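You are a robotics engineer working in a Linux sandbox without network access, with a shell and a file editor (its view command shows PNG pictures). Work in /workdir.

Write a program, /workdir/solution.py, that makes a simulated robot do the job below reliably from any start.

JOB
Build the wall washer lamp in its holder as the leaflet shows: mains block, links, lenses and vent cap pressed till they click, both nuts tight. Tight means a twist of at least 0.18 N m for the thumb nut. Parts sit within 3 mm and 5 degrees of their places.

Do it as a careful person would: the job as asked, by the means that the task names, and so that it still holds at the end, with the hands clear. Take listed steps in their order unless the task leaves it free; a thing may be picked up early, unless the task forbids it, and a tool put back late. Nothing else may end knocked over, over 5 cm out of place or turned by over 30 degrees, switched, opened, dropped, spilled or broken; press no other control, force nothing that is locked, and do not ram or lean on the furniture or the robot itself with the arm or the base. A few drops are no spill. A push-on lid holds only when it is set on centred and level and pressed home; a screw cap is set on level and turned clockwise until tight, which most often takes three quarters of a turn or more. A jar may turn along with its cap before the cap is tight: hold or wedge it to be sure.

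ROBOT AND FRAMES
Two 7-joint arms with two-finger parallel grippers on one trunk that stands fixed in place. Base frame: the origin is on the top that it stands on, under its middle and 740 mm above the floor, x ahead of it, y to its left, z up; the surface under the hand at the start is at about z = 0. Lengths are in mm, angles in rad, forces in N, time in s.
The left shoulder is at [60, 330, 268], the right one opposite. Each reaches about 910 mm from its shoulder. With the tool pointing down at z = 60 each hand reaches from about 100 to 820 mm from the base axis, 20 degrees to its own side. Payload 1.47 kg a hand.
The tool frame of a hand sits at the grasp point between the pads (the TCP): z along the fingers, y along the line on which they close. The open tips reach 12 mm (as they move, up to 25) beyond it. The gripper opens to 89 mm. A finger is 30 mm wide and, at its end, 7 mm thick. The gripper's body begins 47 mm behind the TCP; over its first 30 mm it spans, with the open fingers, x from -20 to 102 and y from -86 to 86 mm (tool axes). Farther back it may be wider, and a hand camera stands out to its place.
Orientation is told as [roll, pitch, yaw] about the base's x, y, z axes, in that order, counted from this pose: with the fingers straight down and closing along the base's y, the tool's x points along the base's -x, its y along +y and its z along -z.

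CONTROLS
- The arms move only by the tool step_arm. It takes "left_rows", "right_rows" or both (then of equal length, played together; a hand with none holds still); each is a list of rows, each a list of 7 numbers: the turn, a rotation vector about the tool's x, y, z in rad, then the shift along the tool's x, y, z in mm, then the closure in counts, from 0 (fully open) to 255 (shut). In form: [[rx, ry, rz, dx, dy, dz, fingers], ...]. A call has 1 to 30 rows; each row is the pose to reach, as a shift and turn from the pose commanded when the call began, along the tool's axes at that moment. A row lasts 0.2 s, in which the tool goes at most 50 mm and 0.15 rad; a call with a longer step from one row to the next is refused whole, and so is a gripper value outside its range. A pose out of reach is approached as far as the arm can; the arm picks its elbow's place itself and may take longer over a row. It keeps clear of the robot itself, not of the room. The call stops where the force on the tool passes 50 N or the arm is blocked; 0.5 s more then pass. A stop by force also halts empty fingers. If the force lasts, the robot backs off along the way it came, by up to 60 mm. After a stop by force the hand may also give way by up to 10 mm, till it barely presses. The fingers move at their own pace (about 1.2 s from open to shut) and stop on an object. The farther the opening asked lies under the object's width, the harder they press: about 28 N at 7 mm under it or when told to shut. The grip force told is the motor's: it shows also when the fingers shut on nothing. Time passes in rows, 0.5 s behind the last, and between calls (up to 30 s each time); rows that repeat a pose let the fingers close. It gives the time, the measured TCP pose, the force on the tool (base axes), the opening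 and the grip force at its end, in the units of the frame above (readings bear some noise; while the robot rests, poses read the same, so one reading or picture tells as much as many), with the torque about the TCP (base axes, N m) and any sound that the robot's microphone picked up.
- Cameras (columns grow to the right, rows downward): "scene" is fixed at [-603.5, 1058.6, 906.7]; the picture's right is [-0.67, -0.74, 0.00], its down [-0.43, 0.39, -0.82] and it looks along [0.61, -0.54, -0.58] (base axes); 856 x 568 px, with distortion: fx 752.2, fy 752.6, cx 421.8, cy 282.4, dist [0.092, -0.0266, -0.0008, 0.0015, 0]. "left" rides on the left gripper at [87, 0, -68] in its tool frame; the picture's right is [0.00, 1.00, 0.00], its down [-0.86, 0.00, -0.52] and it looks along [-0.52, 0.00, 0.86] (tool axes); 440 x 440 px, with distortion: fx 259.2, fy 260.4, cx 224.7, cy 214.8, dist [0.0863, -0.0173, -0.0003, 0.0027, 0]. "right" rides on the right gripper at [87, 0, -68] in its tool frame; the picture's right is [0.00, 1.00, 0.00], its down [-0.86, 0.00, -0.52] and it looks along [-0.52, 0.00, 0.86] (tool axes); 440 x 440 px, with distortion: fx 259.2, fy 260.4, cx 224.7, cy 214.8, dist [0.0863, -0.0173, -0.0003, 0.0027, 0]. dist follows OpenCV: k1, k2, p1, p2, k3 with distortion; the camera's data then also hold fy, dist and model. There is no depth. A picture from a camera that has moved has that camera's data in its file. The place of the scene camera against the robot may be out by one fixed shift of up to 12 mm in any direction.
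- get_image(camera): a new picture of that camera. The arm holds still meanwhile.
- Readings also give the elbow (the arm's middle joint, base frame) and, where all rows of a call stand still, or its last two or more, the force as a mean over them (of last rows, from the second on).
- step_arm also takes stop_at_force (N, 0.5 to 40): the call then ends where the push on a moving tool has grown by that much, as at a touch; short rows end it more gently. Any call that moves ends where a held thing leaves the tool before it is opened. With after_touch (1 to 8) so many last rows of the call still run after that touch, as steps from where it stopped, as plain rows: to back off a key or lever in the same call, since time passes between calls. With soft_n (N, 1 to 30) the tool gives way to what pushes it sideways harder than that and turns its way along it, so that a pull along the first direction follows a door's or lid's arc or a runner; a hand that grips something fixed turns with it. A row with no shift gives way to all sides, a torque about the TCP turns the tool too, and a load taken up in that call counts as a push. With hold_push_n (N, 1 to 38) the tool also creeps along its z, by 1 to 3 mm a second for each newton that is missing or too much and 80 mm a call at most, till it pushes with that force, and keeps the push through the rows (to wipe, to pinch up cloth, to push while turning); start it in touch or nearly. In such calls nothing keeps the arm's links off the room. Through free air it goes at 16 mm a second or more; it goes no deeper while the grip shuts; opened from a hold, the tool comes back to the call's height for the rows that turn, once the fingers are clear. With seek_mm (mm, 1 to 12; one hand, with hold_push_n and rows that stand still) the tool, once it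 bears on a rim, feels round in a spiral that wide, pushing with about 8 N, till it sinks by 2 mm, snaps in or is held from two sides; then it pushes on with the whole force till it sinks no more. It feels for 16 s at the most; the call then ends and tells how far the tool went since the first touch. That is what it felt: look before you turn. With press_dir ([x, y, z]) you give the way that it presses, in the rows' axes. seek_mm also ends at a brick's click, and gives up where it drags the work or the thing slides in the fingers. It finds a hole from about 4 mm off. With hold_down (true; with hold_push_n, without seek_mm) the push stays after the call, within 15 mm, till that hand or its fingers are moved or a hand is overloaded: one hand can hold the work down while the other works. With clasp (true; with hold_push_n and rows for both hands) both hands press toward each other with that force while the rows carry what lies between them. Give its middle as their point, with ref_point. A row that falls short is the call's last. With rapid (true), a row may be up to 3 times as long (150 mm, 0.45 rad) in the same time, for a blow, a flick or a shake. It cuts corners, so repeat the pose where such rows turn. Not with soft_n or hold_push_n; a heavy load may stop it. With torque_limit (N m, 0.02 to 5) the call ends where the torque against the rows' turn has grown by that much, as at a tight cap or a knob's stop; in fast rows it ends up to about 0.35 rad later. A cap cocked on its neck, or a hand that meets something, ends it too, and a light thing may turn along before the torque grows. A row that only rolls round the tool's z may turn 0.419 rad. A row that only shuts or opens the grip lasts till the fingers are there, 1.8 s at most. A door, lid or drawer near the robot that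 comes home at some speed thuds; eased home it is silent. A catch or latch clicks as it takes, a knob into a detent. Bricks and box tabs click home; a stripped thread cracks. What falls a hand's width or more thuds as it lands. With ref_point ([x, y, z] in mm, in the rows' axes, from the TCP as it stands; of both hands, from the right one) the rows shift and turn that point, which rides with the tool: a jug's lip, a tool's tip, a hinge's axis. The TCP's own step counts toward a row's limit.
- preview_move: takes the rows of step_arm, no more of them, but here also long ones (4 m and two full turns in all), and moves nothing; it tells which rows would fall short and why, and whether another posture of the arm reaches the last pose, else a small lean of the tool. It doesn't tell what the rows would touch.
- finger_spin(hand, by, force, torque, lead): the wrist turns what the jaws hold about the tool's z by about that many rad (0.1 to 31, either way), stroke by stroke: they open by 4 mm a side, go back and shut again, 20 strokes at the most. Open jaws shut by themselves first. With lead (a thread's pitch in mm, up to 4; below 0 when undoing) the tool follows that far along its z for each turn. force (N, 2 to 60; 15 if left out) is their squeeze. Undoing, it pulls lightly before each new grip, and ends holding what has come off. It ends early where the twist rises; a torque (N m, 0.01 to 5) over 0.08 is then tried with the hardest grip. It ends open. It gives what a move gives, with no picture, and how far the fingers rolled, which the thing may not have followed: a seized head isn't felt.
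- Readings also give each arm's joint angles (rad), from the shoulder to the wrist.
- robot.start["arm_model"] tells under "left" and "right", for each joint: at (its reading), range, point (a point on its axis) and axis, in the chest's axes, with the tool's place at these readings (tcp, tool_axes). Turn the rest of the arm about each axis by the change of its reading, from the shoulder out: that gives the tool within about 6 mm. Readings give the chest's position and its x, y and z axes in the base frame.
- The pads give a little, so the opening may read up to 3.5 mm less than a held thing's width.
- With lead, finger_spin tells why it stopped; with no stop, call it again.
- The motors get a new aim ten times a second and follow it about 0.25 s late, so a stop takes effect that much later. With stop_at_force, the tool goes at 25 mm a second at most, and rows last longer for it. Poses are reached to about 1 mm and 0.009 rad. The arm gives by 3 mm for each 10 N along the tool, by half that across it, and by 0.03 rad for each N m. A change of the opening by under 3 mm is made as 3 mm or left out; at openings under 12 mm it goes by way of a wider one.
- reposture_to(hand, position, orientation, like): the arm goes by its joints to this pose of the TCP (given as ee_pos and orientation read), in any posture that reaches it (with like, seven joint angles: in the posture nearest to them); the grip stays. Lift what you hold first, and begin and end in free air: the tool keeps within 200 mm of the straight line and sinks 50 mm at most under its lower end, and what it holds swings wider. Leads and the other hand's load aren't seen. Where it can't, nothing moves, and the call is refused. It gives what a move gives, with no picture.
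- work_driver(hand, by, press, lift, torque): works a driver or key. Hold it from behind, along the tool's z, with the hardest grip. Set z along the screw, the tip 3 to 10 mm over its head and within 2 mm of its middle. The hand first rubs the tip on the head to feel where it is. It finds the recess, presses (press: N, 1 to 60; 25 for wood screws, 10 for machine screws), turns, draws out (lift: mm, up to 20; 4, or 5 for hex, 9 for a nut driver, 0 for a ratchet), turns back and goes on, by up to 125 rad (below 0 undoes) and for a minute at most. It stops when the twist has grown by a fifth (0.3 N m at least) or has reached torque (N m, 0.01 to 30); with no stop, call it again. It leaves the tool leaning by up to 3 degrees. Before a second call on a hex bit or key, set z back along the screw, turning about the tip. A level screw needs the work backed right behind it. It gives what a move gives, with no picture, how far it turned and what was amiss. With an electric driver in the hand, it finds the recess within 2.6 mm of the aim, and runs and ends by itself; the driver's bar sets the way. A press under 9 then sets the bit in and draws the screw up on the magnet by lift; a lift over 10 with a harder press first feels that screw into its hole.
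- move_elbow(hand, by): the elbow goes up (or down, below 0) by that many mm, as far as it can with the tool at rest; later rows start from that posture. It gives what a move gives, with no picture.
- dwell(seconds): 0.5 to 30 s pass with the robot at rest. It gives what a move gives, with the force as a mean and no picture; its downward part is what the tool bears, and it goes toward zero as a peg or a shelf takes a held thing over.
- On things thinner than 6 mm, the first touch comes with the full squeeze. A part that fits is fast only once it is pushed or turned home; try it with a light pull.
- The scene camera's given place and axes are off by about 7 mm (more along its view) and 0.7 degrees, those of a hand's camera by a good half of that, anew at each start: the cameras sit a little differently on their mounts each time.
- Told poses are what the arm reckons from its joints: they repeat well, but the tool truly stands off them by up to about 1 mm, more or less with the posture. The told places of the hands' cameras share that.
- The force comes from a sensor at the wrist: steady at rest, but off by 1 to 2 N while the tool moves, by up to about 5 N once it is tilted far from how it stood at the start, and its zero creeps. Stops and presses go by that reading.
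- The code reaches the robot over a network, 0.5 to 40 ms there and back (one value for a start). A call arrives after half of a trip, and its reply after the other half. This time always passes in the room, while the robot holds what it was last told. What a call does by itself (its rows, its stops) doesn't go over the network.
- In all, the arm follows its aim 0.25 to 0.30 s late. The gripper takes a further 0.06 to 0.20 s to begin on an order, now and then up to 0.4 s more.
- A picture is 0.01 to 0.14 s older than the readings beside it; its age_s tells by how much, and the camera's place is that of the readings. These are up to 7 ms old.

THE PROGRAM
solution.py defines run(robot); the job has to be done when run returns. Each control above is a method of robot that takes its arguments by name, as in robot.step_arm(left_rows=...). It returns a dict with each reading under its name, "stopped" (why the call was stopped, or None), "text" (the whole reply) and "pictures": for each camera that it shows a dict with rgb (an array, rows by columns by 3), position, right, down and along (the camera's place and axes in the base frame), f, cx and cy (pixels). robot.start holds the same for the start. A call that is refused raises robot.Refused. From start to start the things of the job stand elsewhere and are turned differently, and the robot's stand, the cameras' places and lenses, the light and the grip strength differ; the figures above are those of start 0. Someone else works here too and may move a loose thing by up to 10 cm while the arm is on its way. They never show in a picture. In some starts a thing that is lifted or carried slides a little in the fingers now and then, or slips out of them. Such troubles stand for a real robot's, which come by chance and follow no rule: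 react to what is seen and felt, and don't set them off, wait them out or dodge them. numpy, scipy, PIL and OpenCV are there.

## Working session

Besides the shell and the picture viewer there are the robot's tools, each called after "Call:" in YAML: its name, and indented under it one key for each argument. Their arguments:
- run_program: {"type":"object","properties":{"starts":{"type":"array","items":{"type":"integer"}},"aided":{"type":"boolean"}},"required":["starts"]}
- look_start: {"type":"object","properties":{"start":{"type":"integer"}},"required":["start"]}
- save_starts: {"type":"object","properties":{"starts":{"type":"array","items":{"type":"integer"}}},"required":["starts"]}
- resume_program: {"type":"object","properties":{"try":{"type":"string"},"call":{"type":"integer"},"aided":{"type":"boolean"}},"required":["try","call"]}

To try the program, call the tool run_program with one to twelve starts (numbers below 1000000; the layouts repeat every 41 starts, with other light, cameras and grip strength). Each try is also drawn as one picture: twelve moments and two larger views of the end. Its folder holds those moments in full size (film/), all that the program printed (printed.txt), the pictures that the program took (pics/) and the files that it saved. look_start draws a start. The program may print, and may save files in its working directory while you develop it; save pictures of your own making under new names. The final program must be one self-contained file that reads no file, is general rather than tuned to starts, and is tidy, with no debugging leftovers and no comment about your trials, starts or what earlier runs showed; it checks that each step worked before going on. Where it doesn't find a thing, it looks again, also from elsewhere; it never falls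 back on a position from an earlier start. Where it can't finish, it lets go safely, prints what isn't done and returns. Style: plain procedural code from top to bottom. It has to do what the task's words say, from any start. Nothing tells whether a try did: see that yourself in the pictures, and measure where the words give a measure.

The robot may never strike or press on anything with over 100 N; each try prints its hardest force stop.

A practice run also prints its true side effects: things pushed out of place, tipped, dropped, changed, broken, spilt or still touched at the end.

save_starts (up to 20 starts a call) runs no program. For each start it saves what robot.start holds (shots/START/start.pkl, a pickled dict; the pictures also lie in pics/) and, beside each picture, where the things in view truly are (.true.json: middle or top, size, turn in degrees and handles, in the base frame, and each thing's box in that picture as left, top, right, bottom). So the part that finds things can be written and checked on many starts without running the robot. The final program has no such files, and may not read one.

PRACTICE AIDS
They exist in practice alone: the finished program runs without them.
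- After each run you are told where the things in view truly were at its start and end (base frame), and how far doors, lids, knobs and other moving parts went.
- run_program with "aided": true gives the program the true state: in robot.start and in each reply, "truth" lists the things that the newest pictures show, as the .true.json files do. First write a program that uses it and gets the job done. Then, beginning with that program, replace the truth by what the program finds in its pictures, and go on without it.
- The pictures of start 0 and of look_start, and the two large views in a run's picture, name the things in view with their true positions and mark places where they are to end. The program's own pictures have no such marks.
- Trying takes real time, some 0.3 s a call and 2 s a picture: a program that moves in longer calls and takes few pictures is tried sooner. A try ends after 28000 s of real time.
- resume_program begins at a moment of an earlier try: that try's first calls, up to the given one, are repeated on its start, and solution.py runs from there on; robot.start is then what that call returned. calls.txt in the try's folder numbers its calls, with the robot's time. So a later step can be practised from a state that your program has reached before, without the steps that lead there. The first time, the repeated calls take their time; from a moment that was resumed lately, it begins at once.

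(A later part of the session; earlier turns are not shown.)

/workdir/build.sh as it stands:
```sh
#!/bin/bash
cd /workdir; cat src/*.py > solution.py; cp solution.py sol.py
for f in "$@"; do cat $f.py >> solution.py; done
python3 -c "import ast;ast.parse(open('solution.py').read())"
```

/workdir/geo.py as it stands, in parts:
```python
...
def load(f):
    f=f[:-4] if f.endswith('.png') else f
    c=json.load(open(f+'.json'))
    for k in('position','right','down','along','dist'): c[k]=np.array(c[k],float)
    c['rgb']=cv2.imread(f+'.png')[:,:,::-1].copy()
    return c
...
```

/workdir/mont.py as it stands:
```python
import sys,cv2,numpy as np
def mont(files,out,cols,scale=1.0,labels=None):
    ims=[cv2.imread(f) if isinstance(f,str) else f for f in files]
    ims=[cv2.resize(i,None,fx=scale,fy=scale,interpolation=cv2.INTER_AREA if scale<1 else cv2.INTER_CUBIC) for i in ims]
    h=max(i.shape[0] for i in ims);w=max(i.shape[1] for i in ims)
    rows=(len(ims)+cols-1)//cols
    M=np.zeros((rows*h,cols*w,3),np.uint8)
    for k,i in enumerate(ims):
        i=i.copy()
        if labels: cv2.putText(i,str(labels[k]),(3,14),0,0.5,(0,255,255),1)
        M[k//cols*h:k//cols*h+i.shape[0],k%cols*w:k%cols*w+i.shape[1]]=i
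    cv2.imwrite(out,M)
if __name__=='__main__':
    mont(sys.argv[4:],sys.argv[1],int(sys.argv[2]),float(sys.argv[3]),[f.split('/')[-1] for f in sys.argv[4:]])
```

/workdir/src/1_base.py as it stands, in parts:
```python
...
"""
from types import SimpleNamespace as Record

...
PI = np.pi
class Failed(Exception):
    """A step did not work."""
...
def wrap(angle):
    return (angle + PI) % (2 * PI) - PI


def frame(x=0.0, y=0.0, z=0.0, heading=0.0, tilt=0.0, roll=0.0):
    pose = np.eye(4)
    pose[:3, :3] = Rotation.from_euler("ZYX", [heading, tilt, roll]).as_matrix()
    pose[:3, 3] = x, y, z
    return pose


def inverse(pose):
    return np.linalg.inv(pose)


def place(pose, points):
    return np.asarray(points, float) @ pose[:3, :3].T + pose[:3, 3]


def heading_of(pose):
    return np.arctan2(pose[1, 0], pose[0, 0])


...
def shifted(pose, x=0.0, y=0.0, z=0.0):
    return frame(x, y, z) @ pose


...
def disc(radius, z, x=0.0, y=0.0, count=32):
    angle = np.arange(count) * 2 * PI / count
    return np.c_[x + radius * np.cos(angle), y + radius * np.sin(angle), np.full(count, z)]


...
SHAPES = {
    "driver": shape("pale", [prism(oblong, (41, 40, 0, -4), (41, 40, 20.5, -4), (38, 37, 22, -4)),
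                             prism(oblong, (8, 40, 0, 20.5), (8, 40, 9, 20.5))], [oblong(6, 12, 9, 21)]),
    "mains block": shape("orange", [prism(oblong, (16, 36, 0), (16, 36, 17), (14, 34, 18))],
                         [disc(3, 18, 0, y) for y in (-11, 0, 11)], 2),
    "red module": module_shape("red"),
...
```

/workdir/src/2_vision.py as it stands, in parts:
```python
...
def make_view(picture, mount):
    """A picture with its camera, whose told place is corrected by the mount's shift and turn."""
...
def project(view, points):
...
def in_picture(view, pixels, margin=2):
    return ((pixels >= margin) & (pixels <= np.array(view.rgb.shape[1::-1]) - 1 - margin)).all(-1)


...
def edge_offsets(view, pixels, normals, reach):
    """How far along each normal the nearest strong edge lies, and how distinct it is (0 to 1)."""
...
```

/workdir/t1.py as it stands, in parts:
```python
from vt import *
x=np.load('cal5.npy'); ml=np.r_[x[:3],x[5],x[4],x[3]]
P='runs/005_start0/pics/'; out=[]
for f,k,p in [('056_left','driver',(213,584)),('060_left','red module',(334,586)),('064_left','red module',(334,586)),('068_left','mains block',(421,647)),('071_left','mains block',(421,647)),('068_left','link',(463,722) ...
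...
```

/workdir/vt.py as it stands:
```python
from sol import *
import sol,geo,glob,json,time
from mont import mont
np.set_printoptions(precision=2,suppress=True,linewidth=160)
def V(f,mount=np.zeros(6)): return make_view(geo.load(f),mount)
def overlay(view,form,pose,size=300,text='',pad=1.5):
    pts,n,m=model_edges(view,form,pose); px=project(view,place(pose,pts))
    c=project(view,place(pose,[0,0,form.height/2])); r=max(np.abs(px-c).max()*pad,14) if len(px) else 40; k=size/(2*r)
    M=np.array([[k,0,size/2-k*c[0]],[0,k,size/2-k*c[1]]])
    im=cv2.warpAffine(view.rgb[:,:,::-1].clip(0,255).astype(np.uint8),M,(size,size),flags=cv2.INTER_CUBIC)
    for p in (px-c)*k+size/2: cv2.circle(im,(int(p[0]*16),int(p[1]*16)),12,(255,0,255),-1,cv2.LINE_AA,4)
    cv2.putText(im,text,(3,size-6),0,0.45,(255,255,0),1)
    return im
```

View /workdir/v/m1.png

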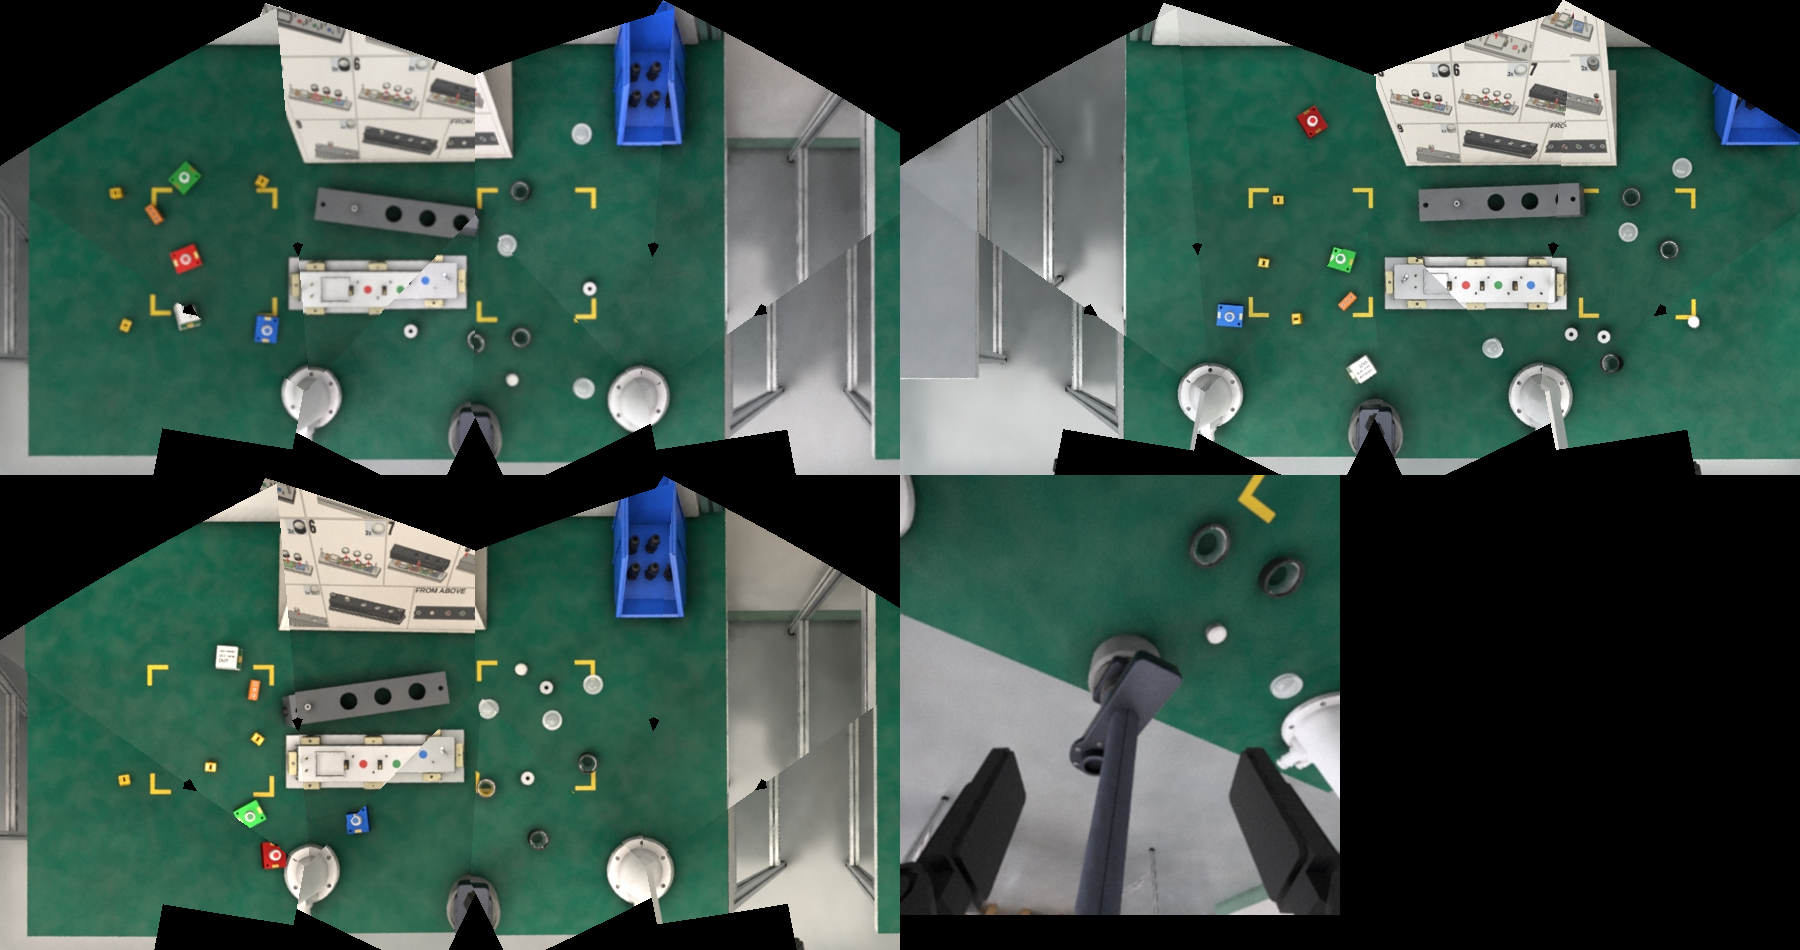

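View /workdir/v/m2.png

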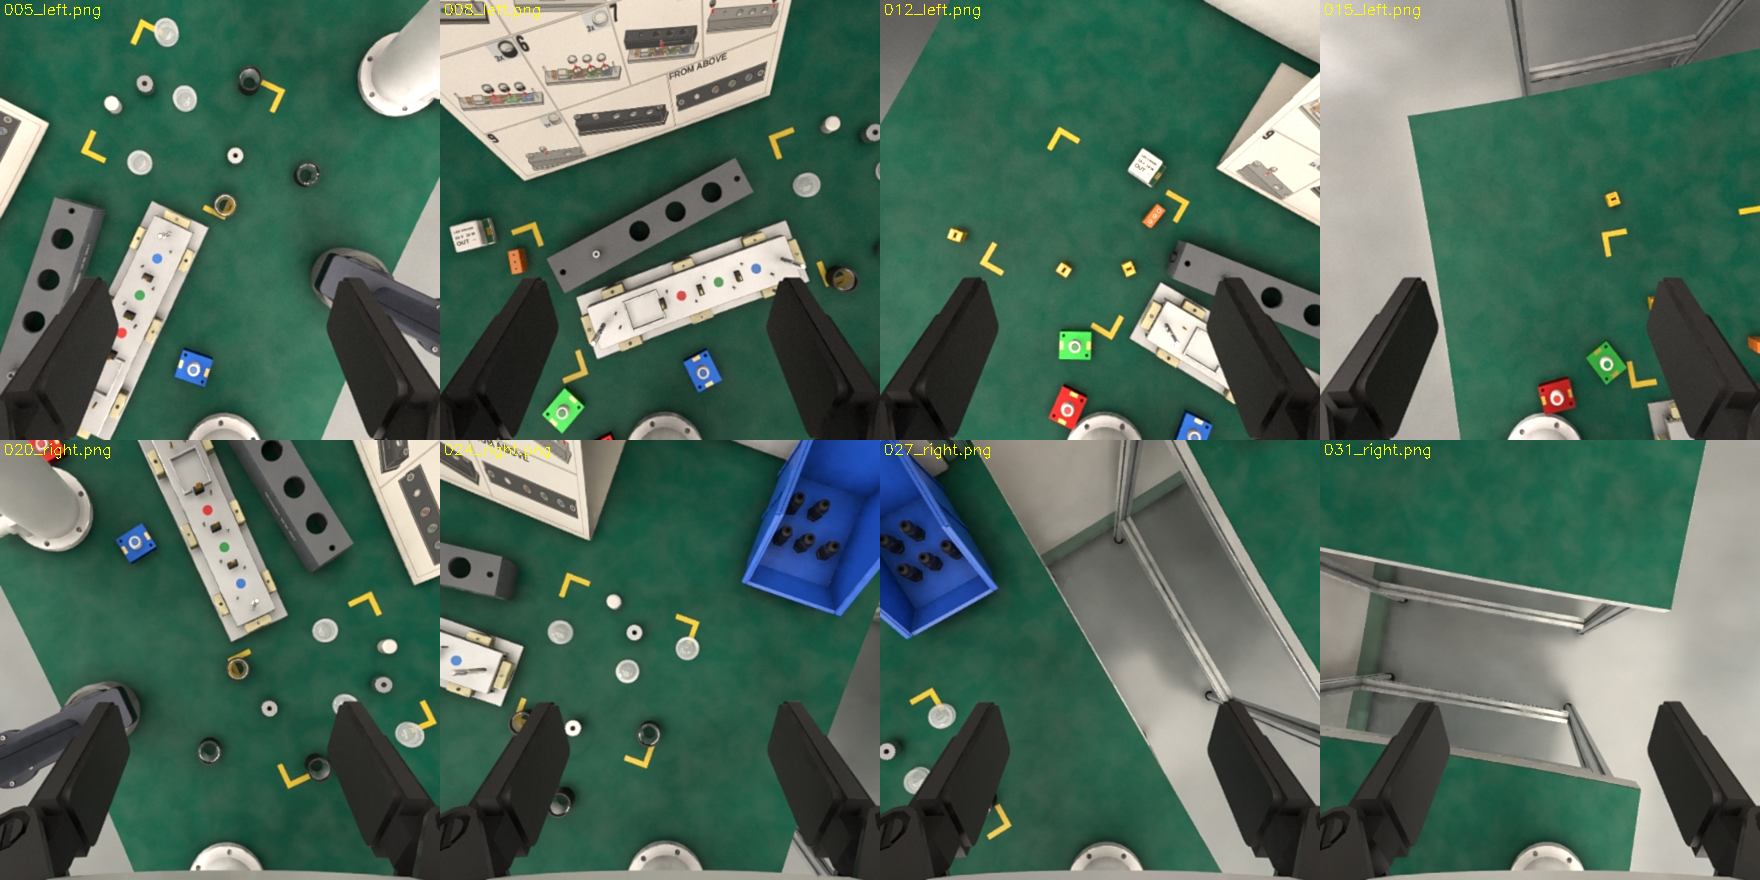

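```bash
cd /workdir && P=runs/010_start3/pics; python3 mont.py v/m2.png 4 1 $P/007_left.png $P/013_left.png $P/019_left.png $P/039_left.png $P/045_left.png $P/072_left.png $P/099_left.png $P/152_left.png $P/174_right.png $P/187_right.png $P/192_right.png $P/205_right.png; ls runs/010_start3 runs/010_start3/film; sed -n 1,200p runs/010_start3/printed.txt | head -20; python3 -c "
import pickle;s=pickle.load(open('shots/3/start.pkl','rb'));print(s.keys());print(s['arm_model']['left'])"
```

```text
runs/010_start3:
calls.txt
film
film.png
log.txt
pics
printed.txt
solution.py

runs/010_start3/film:
00_0s.png
01_20s.png
02_52s.png
03_70s.png
04_86s.png
05_116s.png
06_130s.png
07_157s.png
08_192s.png
09_231s.png
10_284s.png
11_338s.png
dict_keys(['stopped', 'text', 't', 'left_ee_pos', 'left_orientation', 'left_ft_force', 'left_moment', 'left_grip_width', 'left_finger_force', 'left_joint angles', 'left_elbow', 'right_ee_pos', 'right_orientation', 'right_ft_force', 'right_moment', 'right_grip_width', 'right_finger_force', 'right_joint angles', 'right_elbow', 'chest position', 'chest axes', 'pictures', 'arm_model'])
{'at': [1.05243, -0.36617, -0.38223, 2.15426, -0.13858, 1.33029, -2.41484], 'range': [[-3.05433, 3.05433], [-2.02458, 2.05949], [-3.05433, 3.05433], [-0.05236, 3.15905], [-3.05433, 3.05433], [-1.65806, 3.10669], [-3.05433, 3.05433]], 'point': [[60.0, 330.0, 0.0], [60.0, 330.0, 0.0], [8.0, 421.1, 273.6], [47.6, 391.3, 291.1], [317.1, 166.3, 284.4], [317.1, 166.3, 284.4], [374.0, 115.8, 187.5]], 'axis': [[0.0, 0.0, -1.0], [0.8686, 0.4955, 0.0], [0.1774, -0.311, -0.9337], [0.6333, 0.7623, -0.1336], [-0.7264, 0.645, 0.2372], [0.6641, 0.7476, 0.0006], [-0.0012, 0.0003, 1.0]], 'slides': [False, False, False, False, False, False, False], 'tcp': [374.2, 115.7, 37.7], 'tool_axes':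 [[-1.0, -0.0004, -0.0012], [-0.0004, 1.0, -0.0003], [0.0012, -0.0003, -1.0]]}
```

View /workdir/v/m2.png

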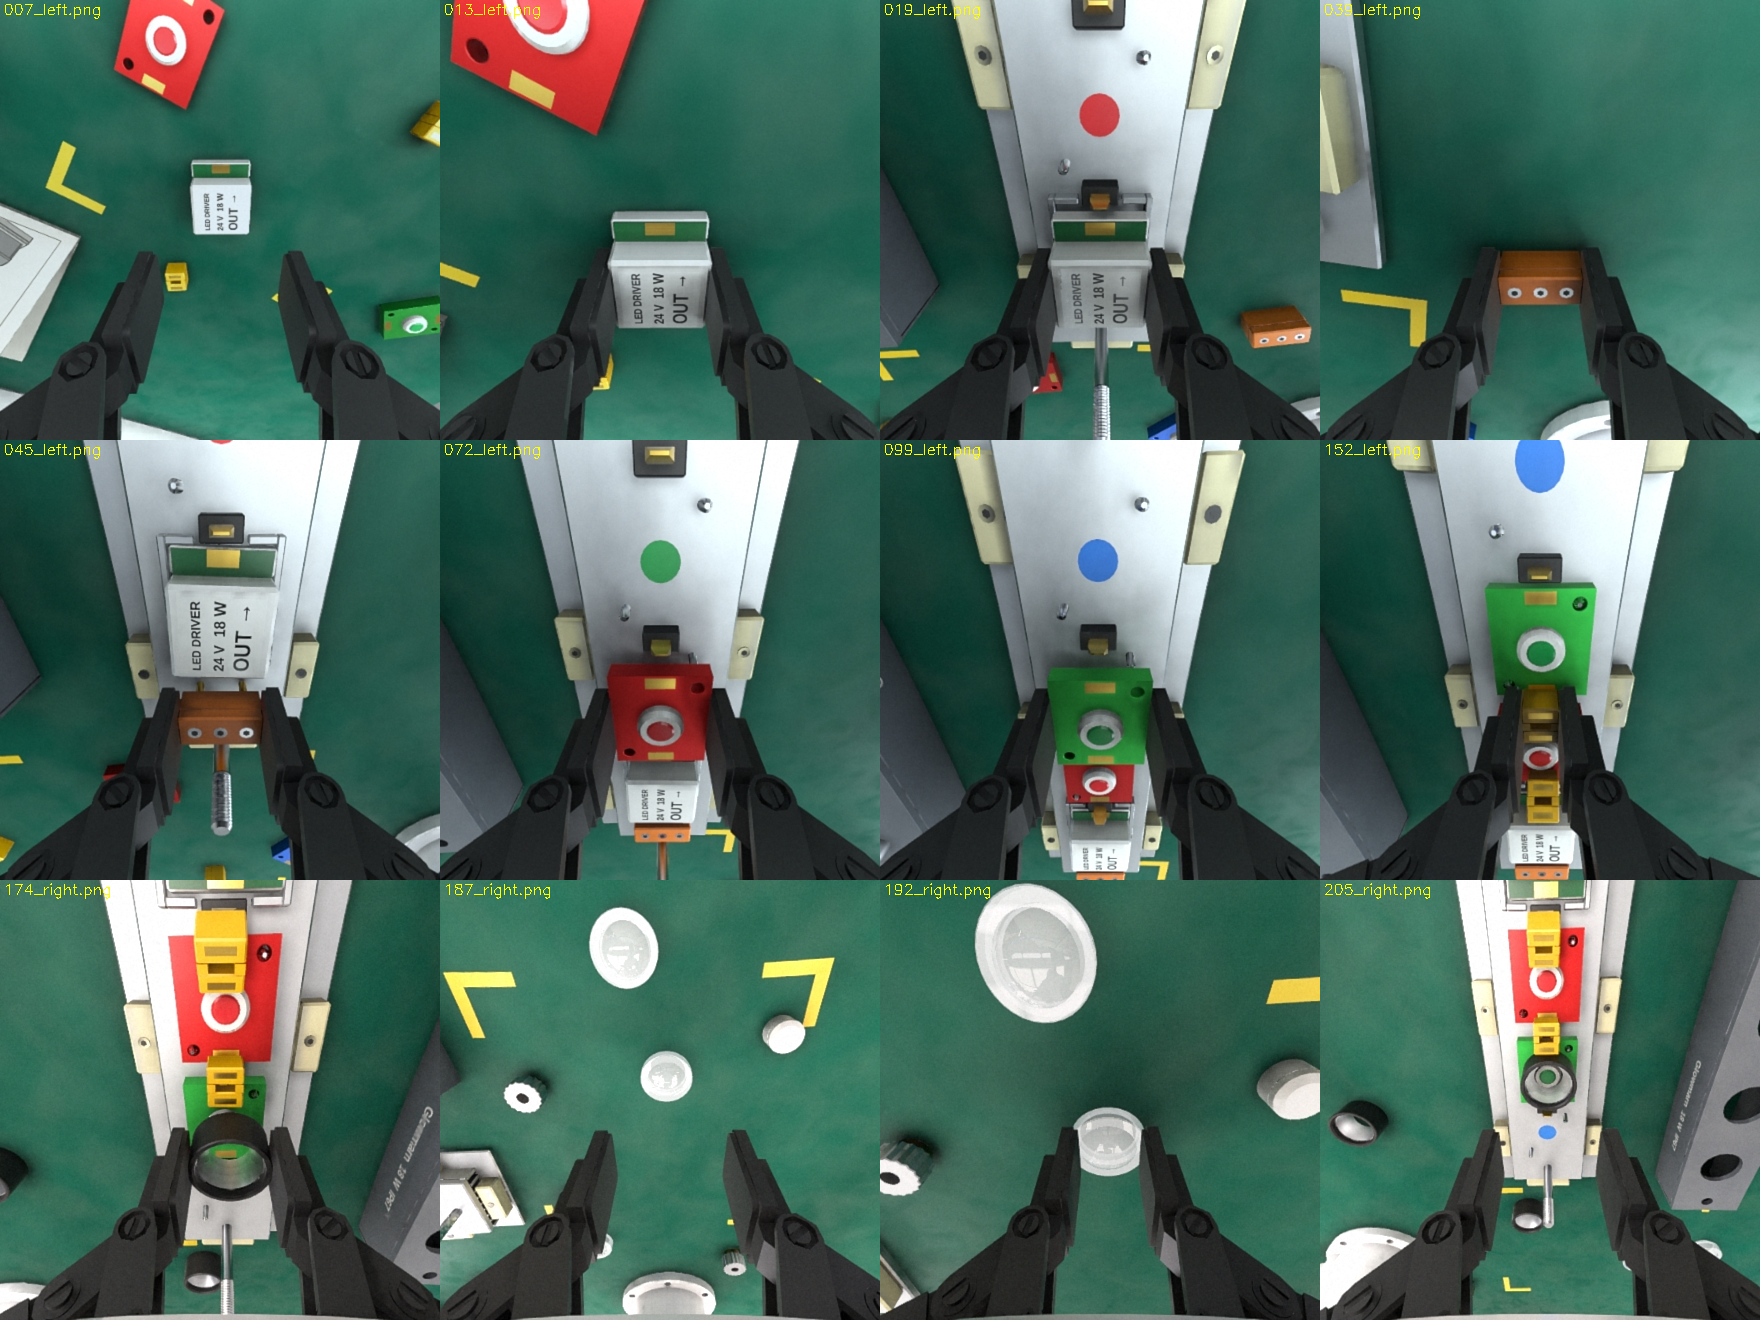

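```bash
cd /workdir && grep -o "stopped in row[^']*" runs/010_start3/log.txt | sort | cut -c1-330 | awk '{$4="";print}' | sort | uniq -c | sort -rn | head; cat > src/3_room.py <<'EOF'


# ---------------------------------------------------------------- obstacles

def block(pose, length, width, height, rounding=0.0):
    """A box that stands on the pose, with its upright edges rounded."""
    half = np.array([length, width, height]) / 2
    return Record(centre=place(pose, [0, 0, half[2]]), axes=pose[:3, :3], half=half, rounding=rounding,
                  extent=abs(pose[:3, :3]) @ half)


def pillar(pose, radius, height):
    return block(pose, 2 * radius, 2 * radius, height, radius)


def shape_blocks(form, pose):
    blocks = []
    for body in form.bodies:
        low, high = body.min(0), body.max(0)
        foot = pose @ frame(*(low + high)[:2] / 2, low[2])
        blocks.append(block(foot, *(high - low), (high - low)[0] / 2 if len(body) > 16 else 0.0))
    return blocks


def robot_blocks(arms):
    """The mast between the arms and the arms' columns with their flanges."""
    blocks = [pillar(frame(), 55, 700)]
    for arm in arms:
        blocks += [pillar(frame(*arm.shoulder[:2]), 48, 330), pillar(frame(*arm.shoulder[:2]), 63, 12)]
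    return blocks


def lamp_blocks(lamp):
    return ([block(lamp @ frame(LAMP_MIDDLE), 356, 94, PLATE), block(lamp @ frame(LAMP_MIDDLE), 280, 42, PLATE + 18)]
            + [pillar(lamp @ frame(x), 7, STUD_TOP) for x in STUDS])


def low_obstacles(bench, besides=None):
    """The lamp as far as it is built, and the loose parts."""
    blocks = [] if bench.lamp is None else lamp_blocks(bench.lamp)
    for part in bench.built + bench.loose:
        if part is not besides:
            blocks += shape_blocks(SHAPES[part.kind], part.pose)
    return blocks


def gap(obstacles, points, enough=30.0):
    """The least distance from the points to the obstacles, negative inside one."""
    least, low, high = enough, points.min(0), points.max(0)
    for obstacle in obstacles:
        near, far = obstacle.centre - obstacle.extent - least, obstacle.centre + obstacle.extent + least
        if (far < low).any() or (near > high).any():
            continue
        close = points[((points > near) & (points < far)).all(1)]
        if len(close):
            out = abs((close - obstacle.centre) @ obstacle.axes) - obstacle.half
            flat = out[:, :2] + obstacle.rounding
            side = np.hypot(*np.maximum(flat, 0).T) + np.minimum(flat.max(1), 0) - obstacle.rounding
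            apart = np.hypot(np.maximum(side, 0), np.maximum(out[:, 2], 0)) + np.minimum(np.maximum(side, out[:, 2]), 0)
            least = min(least, apart.min())
            if least < 0:
                break
    return least


def box_surface(x, y, z, spacing):
    """Points on the faces of the box that spans the three ranges."""
    ticks = [np.linspace(low, high, int(np.ceil((high - low) / spacing)) + 1) for low, high in (x, y, z)]
    points = np.stack(np.meshgrid(*ticks), -1).reshape(-1, 3)
    return points[(points == [x[0], y[0], z[0]]).any(1) | (points == [x[1], y[1], z[1]]).any(1)]


def tip_length(opening):
    """How far the fingertips reach beyond the TCP."""
    return np.interp(opening, [0, 19, 33, 44, 54, 68, 88.8], [24.7, 25.1, 24.7, 23.8, 22.3, 19.3, 12.2])


@lru_cache(maxsize=None)
def hand_points(opening):
    """Points on the fingers, the gripper's body, the camera and the wrist, in the hand's frame."""
    half, tip = opening / 2, -tip_length(opening)
    finger = np.vstack([box_surface((-15, 15), (half, half + 7), (tip, tip + 10), 7),
                        box_surface((-15, 15), (half, half + 13), (tip + 10, 20), 10),
                        *(box_surface((-16, 16), (half, min(half + out, 86)), (z, z + 12), 16)
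                          for out, z in ((24, 20), (40, 32), (54, 44), (54, 62)))])
    body = np.vstack([box_surface((-37, 37), (-54, 54), (47, 120), 19), box_surface((-60, -37), (-30, 30), (80, 120), 20),
                      box_surface((76, 110), (-14, 14), (64, 98), 12), box_surface((37, 110), (-20, 20), (98, 125), 20),
                      *(disc(48, z, count=16) for z in range(130, 300, 28))])
    return np.vstack([finger, finger * [1, -1, 1], body])
EOF
cat > src/4_arm.py <<'EOF'


# ---------------------------------------------------------------- moving the arms

WIDE_OPEN = 88.8
CAMERA_AHEAD, CAMERA_UP, CAMERA_TILT = 87.0, 68.0, 0.545
UPPER_ARM, FOREARM, WRIST_OFFSET, HAND_LENGTH = 297.7, 351.2, 76.0, 247.0


def make_arm(bench, name, side):
    shoulder = np.add(bench.reply["chest position"], bench.reply["arm_model"][name]["point"][0])
    return Record(bench=bench, name=name, side=side, shoulder=shoulder, mount=np.zeros(6),
                  opening=WIDE_OPEN, held=None, parked=False)


def reading(arm, name):
    return np.array(arm.bench.reply[f"{arm.name}_{name}"], float)


def hand_pose(arm):
    roll, pitch, yaw = reading(arm, "orientation")
    return frame(*reading(arm, "ee_pos"), yaw, pitch, roll) @ frame(heading=PI)


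def angles_of(pose):
    return Rotation.from_matrix(pose[:3, :3]).as_euler("ZYX")


def polar(arm, pose):
    """A hand's pose as bearing and distance from its arm's column, height, wrist turn, tilt and roll."""
    x, y = pose[:2, 3] - arm.shoulder[:2]
    heading, tilt, roll = angles_of(pose)
    bearing = np.arctan2(y, x)
    return np.array([bearing, np.hypot(x, y), pose[2, 3], wrap(heading - bearing), tilt, roll])


def from_polar(arm, bearing, radius, z, turn=0.0, tilt=0.0, roll=0.0):
    x, y = arm.shoulder[:2] + radius * np.array([np.cos(bearing), np.sin(bearing)])
    return frame(x, y, z, bearing + turn, tilt, roll)


def wrist_of(arm, pose):
    """From the shoulder to the wrist joint."""
    up = pose[:3, 2]
    top = pose[:3, 3] + HAND_LENGTH * up - arm.shoulder
    outward = top * [1, 1, 0] - up * (top[:2] @ up[:2])
    return top - WRIST_OFFSET * outward / np.linalg.norm(outward)


def reach_left(arm, pose):
    """About how many mm the arm has to spare in this pose; negative where it is out of reach."""
    wrist = wrist_of(arm, pose)
    span = np.linalg.norm(wrist)
    x, y = pose[:2, 3] - arm.shoulder[:2]
    turn = wrap(heading_of(pose) - np.arctan2(y, x))
    return min(span - 138, 644 - span, np.hypot(*wrist[:2]) - 40, 150 * (2.45 - abs(turn)))


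def easy_posture(arm, pose):
    """Joint angles near the pose with the elbow upright over the line to the hand."""
    wrist = wrist_of(arm, pose)
    span = np.linalg.norm(wrist)
    lift = np.arccos(np.clip((UPPER_ARM ** 2 + span ** 2 - FOREARM ** 2) / (2 * UPPER_ARM * span), -1, 1))
    bend = np.arccos(np.clip((span ** 2 - UPPER_ARM ** 2 - FOREARM ** 2) / (2 * UPPER_ARM * FOREARM), -1, 1))
    shoulder, elbow = np.arccos(wrist[2] / span) - lift - 0.177, bend + 0.4
    bearing, _, _, turn, _, _ = polar(arm, pose)
    return [-arm.side * bearing, shoulder, 0.0, elbow, 0.0, PI - shoulder - elbow, arm.side * turn]


def reposture(arm, pose):
    """Goes by the joints to a pose high above the bench. Returns whether the robot found a way."""
    orientation = angles_of(pose @ frame(heading=PI))[::-1]
    try:
        arm.bench.reply = arm.bench.robot.reposture_to(
            hand=arm.name, position=pose[:3, 3].tolist(), orientation=orientation.tolist(),
            like=[float(angle) for angle in easy_posture(arm, pose)])
    except arm.bench.robot.Refused:
        return False
    return True


def has_hold(arm):
    return abs(reading(arm, "grip_width") - arm.held.width) < 4.5


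def play(arm, poses, **options):
    """Moves the hand through the poses, one row for each. Returns why it was stopped, if it was."""
    closure = int(np.clip(round(255 * (1 - arm.opening / WIDE_OPEN)), 0, 255))
    for first in range(0, len(poses), 20):
        back, rows = inverse(hand_pose(arm)), []
        for pose in poses[first:first + 20]:
            step = back @ pose
            turn = Rotation.from_matrix(step[:3, :3]).as_rotvec()
            rows.append((np.r_[turn, step[:3, 3]] * [1, -1, -1, 1, -1, -1]).tolist() + [closure])
        reply = arm.bench.reply = arm.bench.robot.step_arm(**{f"{arm.name}_rows": rows}, **options)
        arm.bench.heard += " ".join(line for line in reply["text"].splitlines() if line.startswith("heard"))
        if arm.held and not has_hold(arm):
            raise Failed(f"the {arm.held.kind} left the fingers")
        if reply["stopped"]:
            return reply["stopped"]
    return None


def set_opening(arm, opening):
    arm.opening = min(opening, WIDE_OPEN)
    play(arm, [hand_pose(arm)] * 2)


def turn_between(a, b):
    return np.arccos(np.clip((np.trace(a[:3, :3].T @ b[:3, :3]) - 1) / 2, -1, 1))


def arc(arm, start, end, bulge=0.0, stride=40.0):
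    """Poses from start to end, a stride apart at most, that swing round the arm's column."""
    first, last = polar(arm, start), polar(arm, end)

    def at(parts):
        return [from_polar(arm, *(first + (last - first) * t + [0, bulge * np.sin(PI * t), 0, 0, 0, 0])) for t in parts]

    coarse = at(np.linspace(0, 1, 9))
    pace = max(max(np.linalg.norm(b[:3, 3] - a[:3, 3]) / stride, turn_between(a, b) / (0.13 * stride / 40))
               for a, b in zip(coarse, coarse[1:]))
    steps = np.r_[0.5, np.ones(int(8 * pace)), 0.5]
    return at(np.cumsum(steps) / steps.sum())


def carried_points(arm):
    opening = max(arm.opening, reading(arm, "grip_width"))
    points = hand_points(int(round(opening)))
    if arm.held:
        hull = SHAPES[arm.held.kind].points
        points = np.vstack([points, place(arm.held.in_hand, box_surface(*zip(hull.min(0), hull.max(0)), 9))])
    return points


def is_free(bench, poses, points, room, besides=None):
    """Whether the points keep this much room from the bench and what lies on it, in all the poses."""
    cloud = np.vstack([place(pose, points) for pose in poses])
    return (cloud[:, 2].min() > room and gap(bench.tall, cloud, 1) > 0
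            and gap(low_obstacles(bench, besides), cloud, room + 1) > room)


def at_least(pose, z):
    return shifted(pose, z=max(z - pose[2, 3], 0))


def find_way(arm, goal):
    """The lowest free way to the goal: straight up, round the column, straight down."""
    start, points = hand_pose(arm), carried_points(arm)
    for level in min(start[2, 3], goal[2, 3]) + np.r_[0:120:15, 120:390:45]:
        rise, fall = at_least(start, level), at_least(goal, level)
        if not is_free(arm.bench, [fall], points, 10):
            continue
        for bulge in (0, 70, -70):
            poses = arc(arm, rise, fall, bulge, 18)
            if min(reach_left(arm, pose) for pose in poses) > min(reach_left(arm, start), 0) - 4 \
                    and is_free(arm.bench, poses, points, 10):
                return [(start, rise, 0), (rise, fall, bulge), (fall, goal, 0)]
    raise Failed(f"no free way for the {arm.name} hand")


def travel(arm, goal):
    """Takes the hand to the goal through free air, with the other arm out of the way."""
    for other in arm.bench.arms:
        if other is not arm and not other.parked:
            other.parked = True
            go(other, parking_pose(other))
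    arm.parked = False
    go(arm, goal)


def go(arm, goal):
    for start, end, bulge in find_way(arm, goal):
        if np.linalg.norm(end[:3, 3] - start[:3, 3]) > 0.5 or turn_between(start, end) > 0.01:
            stopped = play(arm, arc(arm, start, end, bulge, 30 if arm.held else 42) + [end])
            if stopped or np.linalg.norm(hand_pose(arm)[:3, 3] - end[:3, 3]) > 6:
                raise Failed(f"the {arm.name} hand did not get through ({stopped})")


def parking_pose(arm):
    return from_polar(arm, arm.side * 1.15, 320, 330)


def settle(arm, goal, within=0.3, lever=40.0):
    """Corrects the hand's pose till it is off sideways by less than this, also at the lever's end."""
    for _ in range(5):
        pose = hand_pose(arm)
        tips = place(pose, [0, 0, -25]) - place(goal, [0, 0, -25])
        twist = lever * abs(wrap(heading_of(pose) - heading_of(goal)))
        if max(np.hypot(*tips[:2]), twist, abs(tips[2]) / 3, 25 * turn_between(pose, goal)) < within:
            return
        play(arm, [goal] * 2)


def lower(arm, depth, force=4.0, stride=1.0):
    """Goes straight down by the depth or till the hand touches something. Returns whether it did."""
    pose = hand_pose(arm)
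    steps = np.linspace(0, depth, int(np.ceil(abs(depth) / stride)) + 1)[1:]
    return play(arm, [shifted(pose, z=-step) for step in steps], stop_at_force=force) is not None


def rise(arm, height, stride=12.0):
    pose = hand_pose(arm)
    play(arm, [shifted(pose, z=step) for step in np.linspace(0, height, int(np.ceil(height / stride)) + 1)[1:]])


def take_view(arm):
    return make_view(arm.bench.robot.get_image(camera=arm.name)["pictures"][arm.name], arm.mount)
EOF
python3 - <<'EOF'
import re
s=open('/workdir/src/1_base.py').read()
s=s.replace("from types import","from functools import lru_cache\nfrom types import")
s=s.replace('''    pose = np.eye(4)
    pose[:3, :3] = Rotation.from_euler("ZYX", [heading, tilt, roll]).as_matrix()
    pose[:3, 3] = x, y, z
    return pose
''','''    """The pose that is rolled about x, tilted about y, turned about z and then shifted."""
    (ch, ct, cr), (sh, st, sr) = np.cos([heading, tilt, roll]), np.sin([heading, tilt, roll])
    return np.array([[ch * ct, ch * st * sr - sh * cr, ch * st * cr + sh * sr, x],
                     [sh * ct, sh * st * sr + ch * cr, sh * st * cr - ch * sr, y],
                     [-st, ct * sr, ct * cr, z],
                     [0, 0, 0, 1]])
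''')
open('/workdir/src/1_base.py','w').write(s)
EOF
ls runs/005_start0/pics/*.png | tr '\n' ' ' | sed 's#runs/005_start0/pics/##g'
```

```text
      6 stopped in row  (left hand): the force on the tool changed by as much as was asked; the commanded pose now lies on the row
      4 stopped in row  (right hand): the force on the tool changed by as much as was asked; the commanded pose now lies on the row
      3 stopped in row  (left hand): it sank and bears again, or is held from two sides; the commanded pose is now the measured one
      2 stopped in row  (right hand): it sank and bears again, or is held from two sides; the commanded pose is now the measured one
000_left.png 000_right.png 000_scene.png 006_left.png 009_left.png 013_left.png 016_left.png 020_left.png 023_left.png 027_left.png 030_left.png 033_left.png 037_left.png 040_left.png 044_left.png 047_left.png 051_left.png 056_left.png 060_left.png 064_left.png 068_left.png 071_left.png 075_left.png 078_left.png 085_right.png 088_right.png 092_right.png 095_right.png 099_right.png 103_right.png 
```

```bash
cd /workdir && P=runs/005_start0/pics; python3 mont.py v/m2.png 4 1 $P/006_left.png $P/013_left.png $P/023_left.png $P/033_left.png $P/040_left.png $P/044_left.png $P/047_left.png $P/051_left.png; grep -m1 -o "stopped in row 10.*" runs/010_start3/log.txt
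```

```text
stopped in row 10 (left hand): the force on the tool changed by as much as was asked; the commanded pose now lies on the row's line, as far along as the tool got"]
```

View /workdir/v/m2.png

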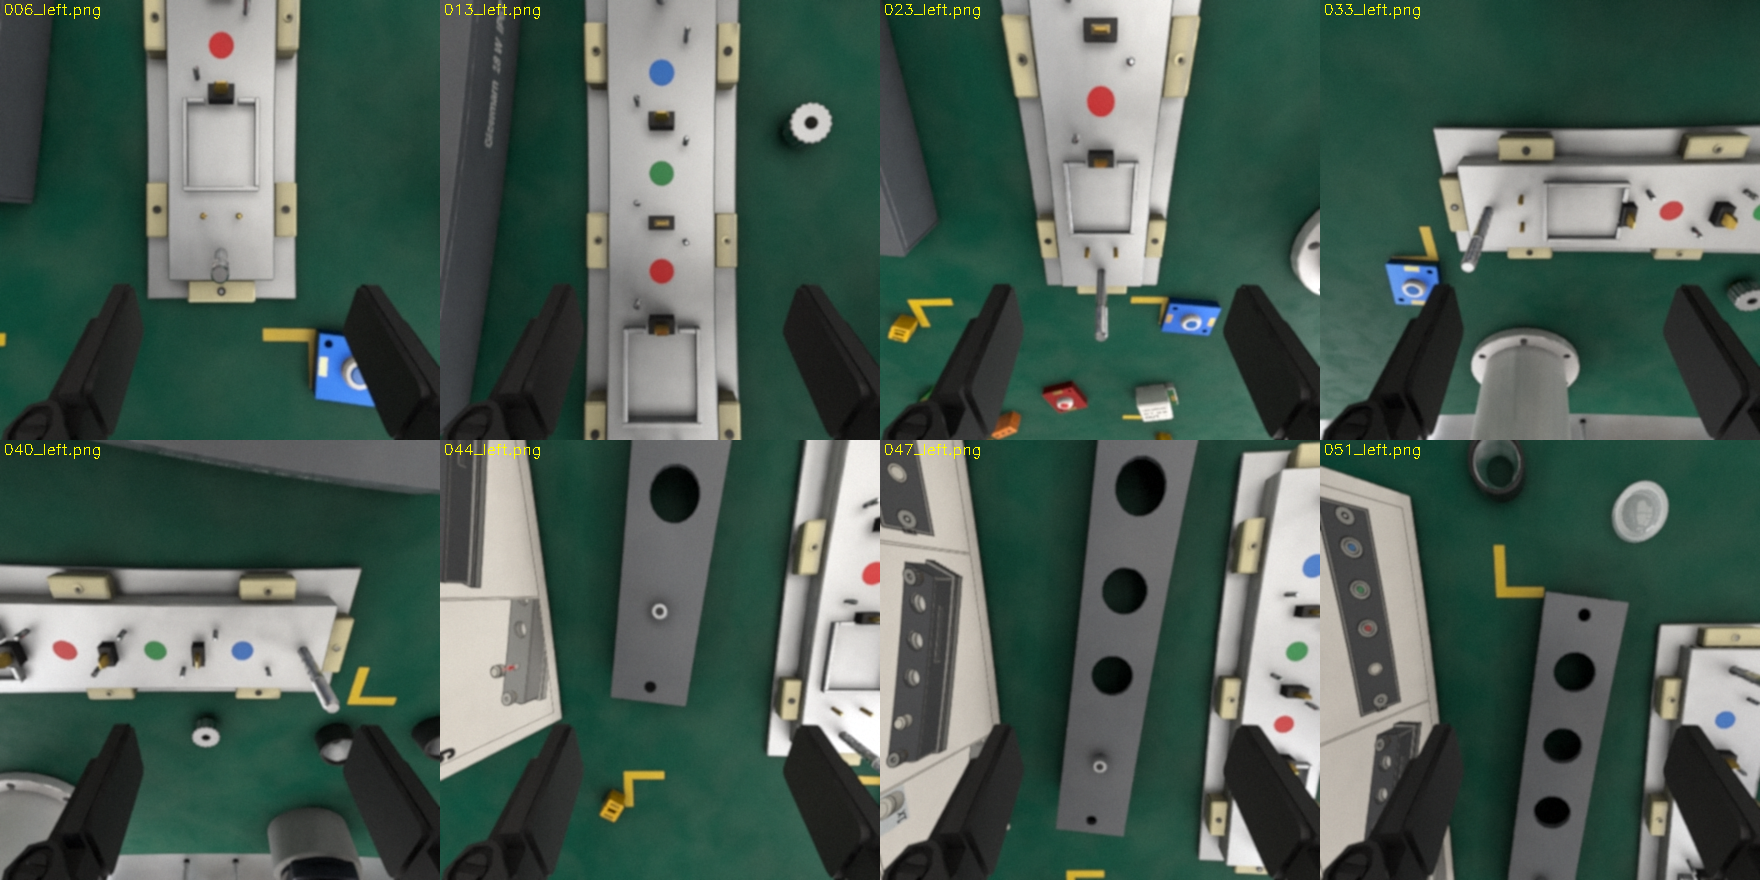

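```bash
cd /workdir && ./build.sh && cat > t2.py <<'EOF'
from vt import *
x=np.load('cal5.npy'); ml=np.r_[x[:3],x[5],x[4],x[3]]
P='runs/005_start0/pics/'
Vs=[V(P+f+'_left',ml) for f in ('044','047','051')]
def edges(vs,mk,x0):
    x=np.array(x0,float)
    for reach in (5,3,2,1.5,1.5):
        obs=[]
        for v in vs:
            pts=mk(x); px=project(v,pts); t=np.roll(px,-1,0)-np.roll(px,1,0); n=t[:,::-1]*[1,-1]/np.linalg.norm(t,axis=1)[:,None]
            off,d=edge_offsets(v,px,n,reach); d=d*in_picture(v,px,4)
            obs.append((v,px+n*off[:,None],n,d))
        s=least_squares(lambda x:np.concatenate([((project(v,mk(x))-p)*n).sum(1)*d for v,p,n,d in obs]),x,loss='cauchy',f_scale=0.4);x=s.x
    return x,np.median(abs(s.fun))
def tri(obs):
    s=least_squares(lambda p:np.concatenate([project(Vs[i],p)-uv for i,uv in obs]),[426,157,41.]);return s.x
F={'w1':([(0,(235,53)),(1,(232,236))],15),'w1b':([(1,(232,236)),(2,(232,372))],15),'w2':([(1,(244,151)),(2,(241,305))],15),'w3':([(1,(260,46)),(2,(254,232))],15),'h1':([(0,(210,247)),(1,(211,380))],4.5),'sp':([(0,(219,171)),(1,(219,326))],5),'spi':([(0,(219,171)),(1,(219,326))],2)}
R={}
for k,(o,r) in F.items():
    p=tri(o); x,e=edges([Vs[i] for i,_ in o],lambda x:disc(x[3],x[2],x[0],x[1]),np.r_[p,r]); print(k,p,x,e);R[k]=x
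z=R['w2'][2]
p=least_squares(lambda p:project(Vs[2],np.r_[p,z])-(264,175),[426,157.]).x
x,e=edges([Vs[2]],lambda x:disc(x[2],z,x[0],x[1]),np.r_[p,4.5]);print(x);R['h2']=np.r_[x[:2],z,x[2]]
c=(R['h1']+R['h2'])/2; d=R['h2']-R['h1']; pose=frame(c[0],c[1],0,np.arctan2(d[1],d[0])); print(c,np.degrees(heading_of(pose)))
for k in R: print(k,place(inverse(pose),R[k][:3]),R[k][3])
for i,uv in [(0,(171,257)),(0,(245,266)),(2,(225,151)),(2,(308,162))]:
    print(least_squares(lambda p:project(Vs[i],place(pose,np.r_[p,z]))-uv,[0,0.]).x)
mont([overlay(v,SHAPES['cover'],pose,600,pad=1) for v in Vs],'v/m.png',3)
EOF
python3 t2.py
```

```text
w1 [428.49 171.58  42.81] [428.8  171.8   41.29  15.43] 0.1996642357483785
w1b [428.34 172.25  40.83] [428.71 171.58  41.75  15.27] 0.1448784244940918
w2 [420.87 110.27  40.38] [420.59 110.33  41.34  15.36] 0.1505033832895568
w3 [412.45  48.59  41.63] [412.28  48.75  41.26  15.46] 0.2219396773210478
h1 [445.7  300.26  40.85] [445.74 299.67  41.5    4.14] 0.1263191881685523
sp [438.41 242.25  49.97] [438.16 242.24  50.42   5.06] 0.07852823714536636
spi [438.41 242.25  49.97] [438.21 242.19  50.62   2.45] 0.07427649790634752
[406.5    6.11   4.16]
[426.12 152.89  41.42   4.15] -97.61502318215405
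w1 [-19.09   0.15  41.29] 15.426368688476094
w1b [-18.87   0.09  41.75] 15.26543940417803
w2 [42.92  0.15 41.34] 15.357366459616056
w3 [105.06   0.08  41.26] 15.464878119626686
h1 [-148.09   -0.     41.5 ] 4.1396526111834575
sp [-90.16   0.09  50.42] 5.06090980980171
spi [-90.11   0.15  50.62] 2.448750648934636
h2 [148.09  -0.    41.34] 4.156295238950033
[-160.51   28.56]
[-160.22  -28.96]
[160.38  29.56]
[160.4  -28.67]
```

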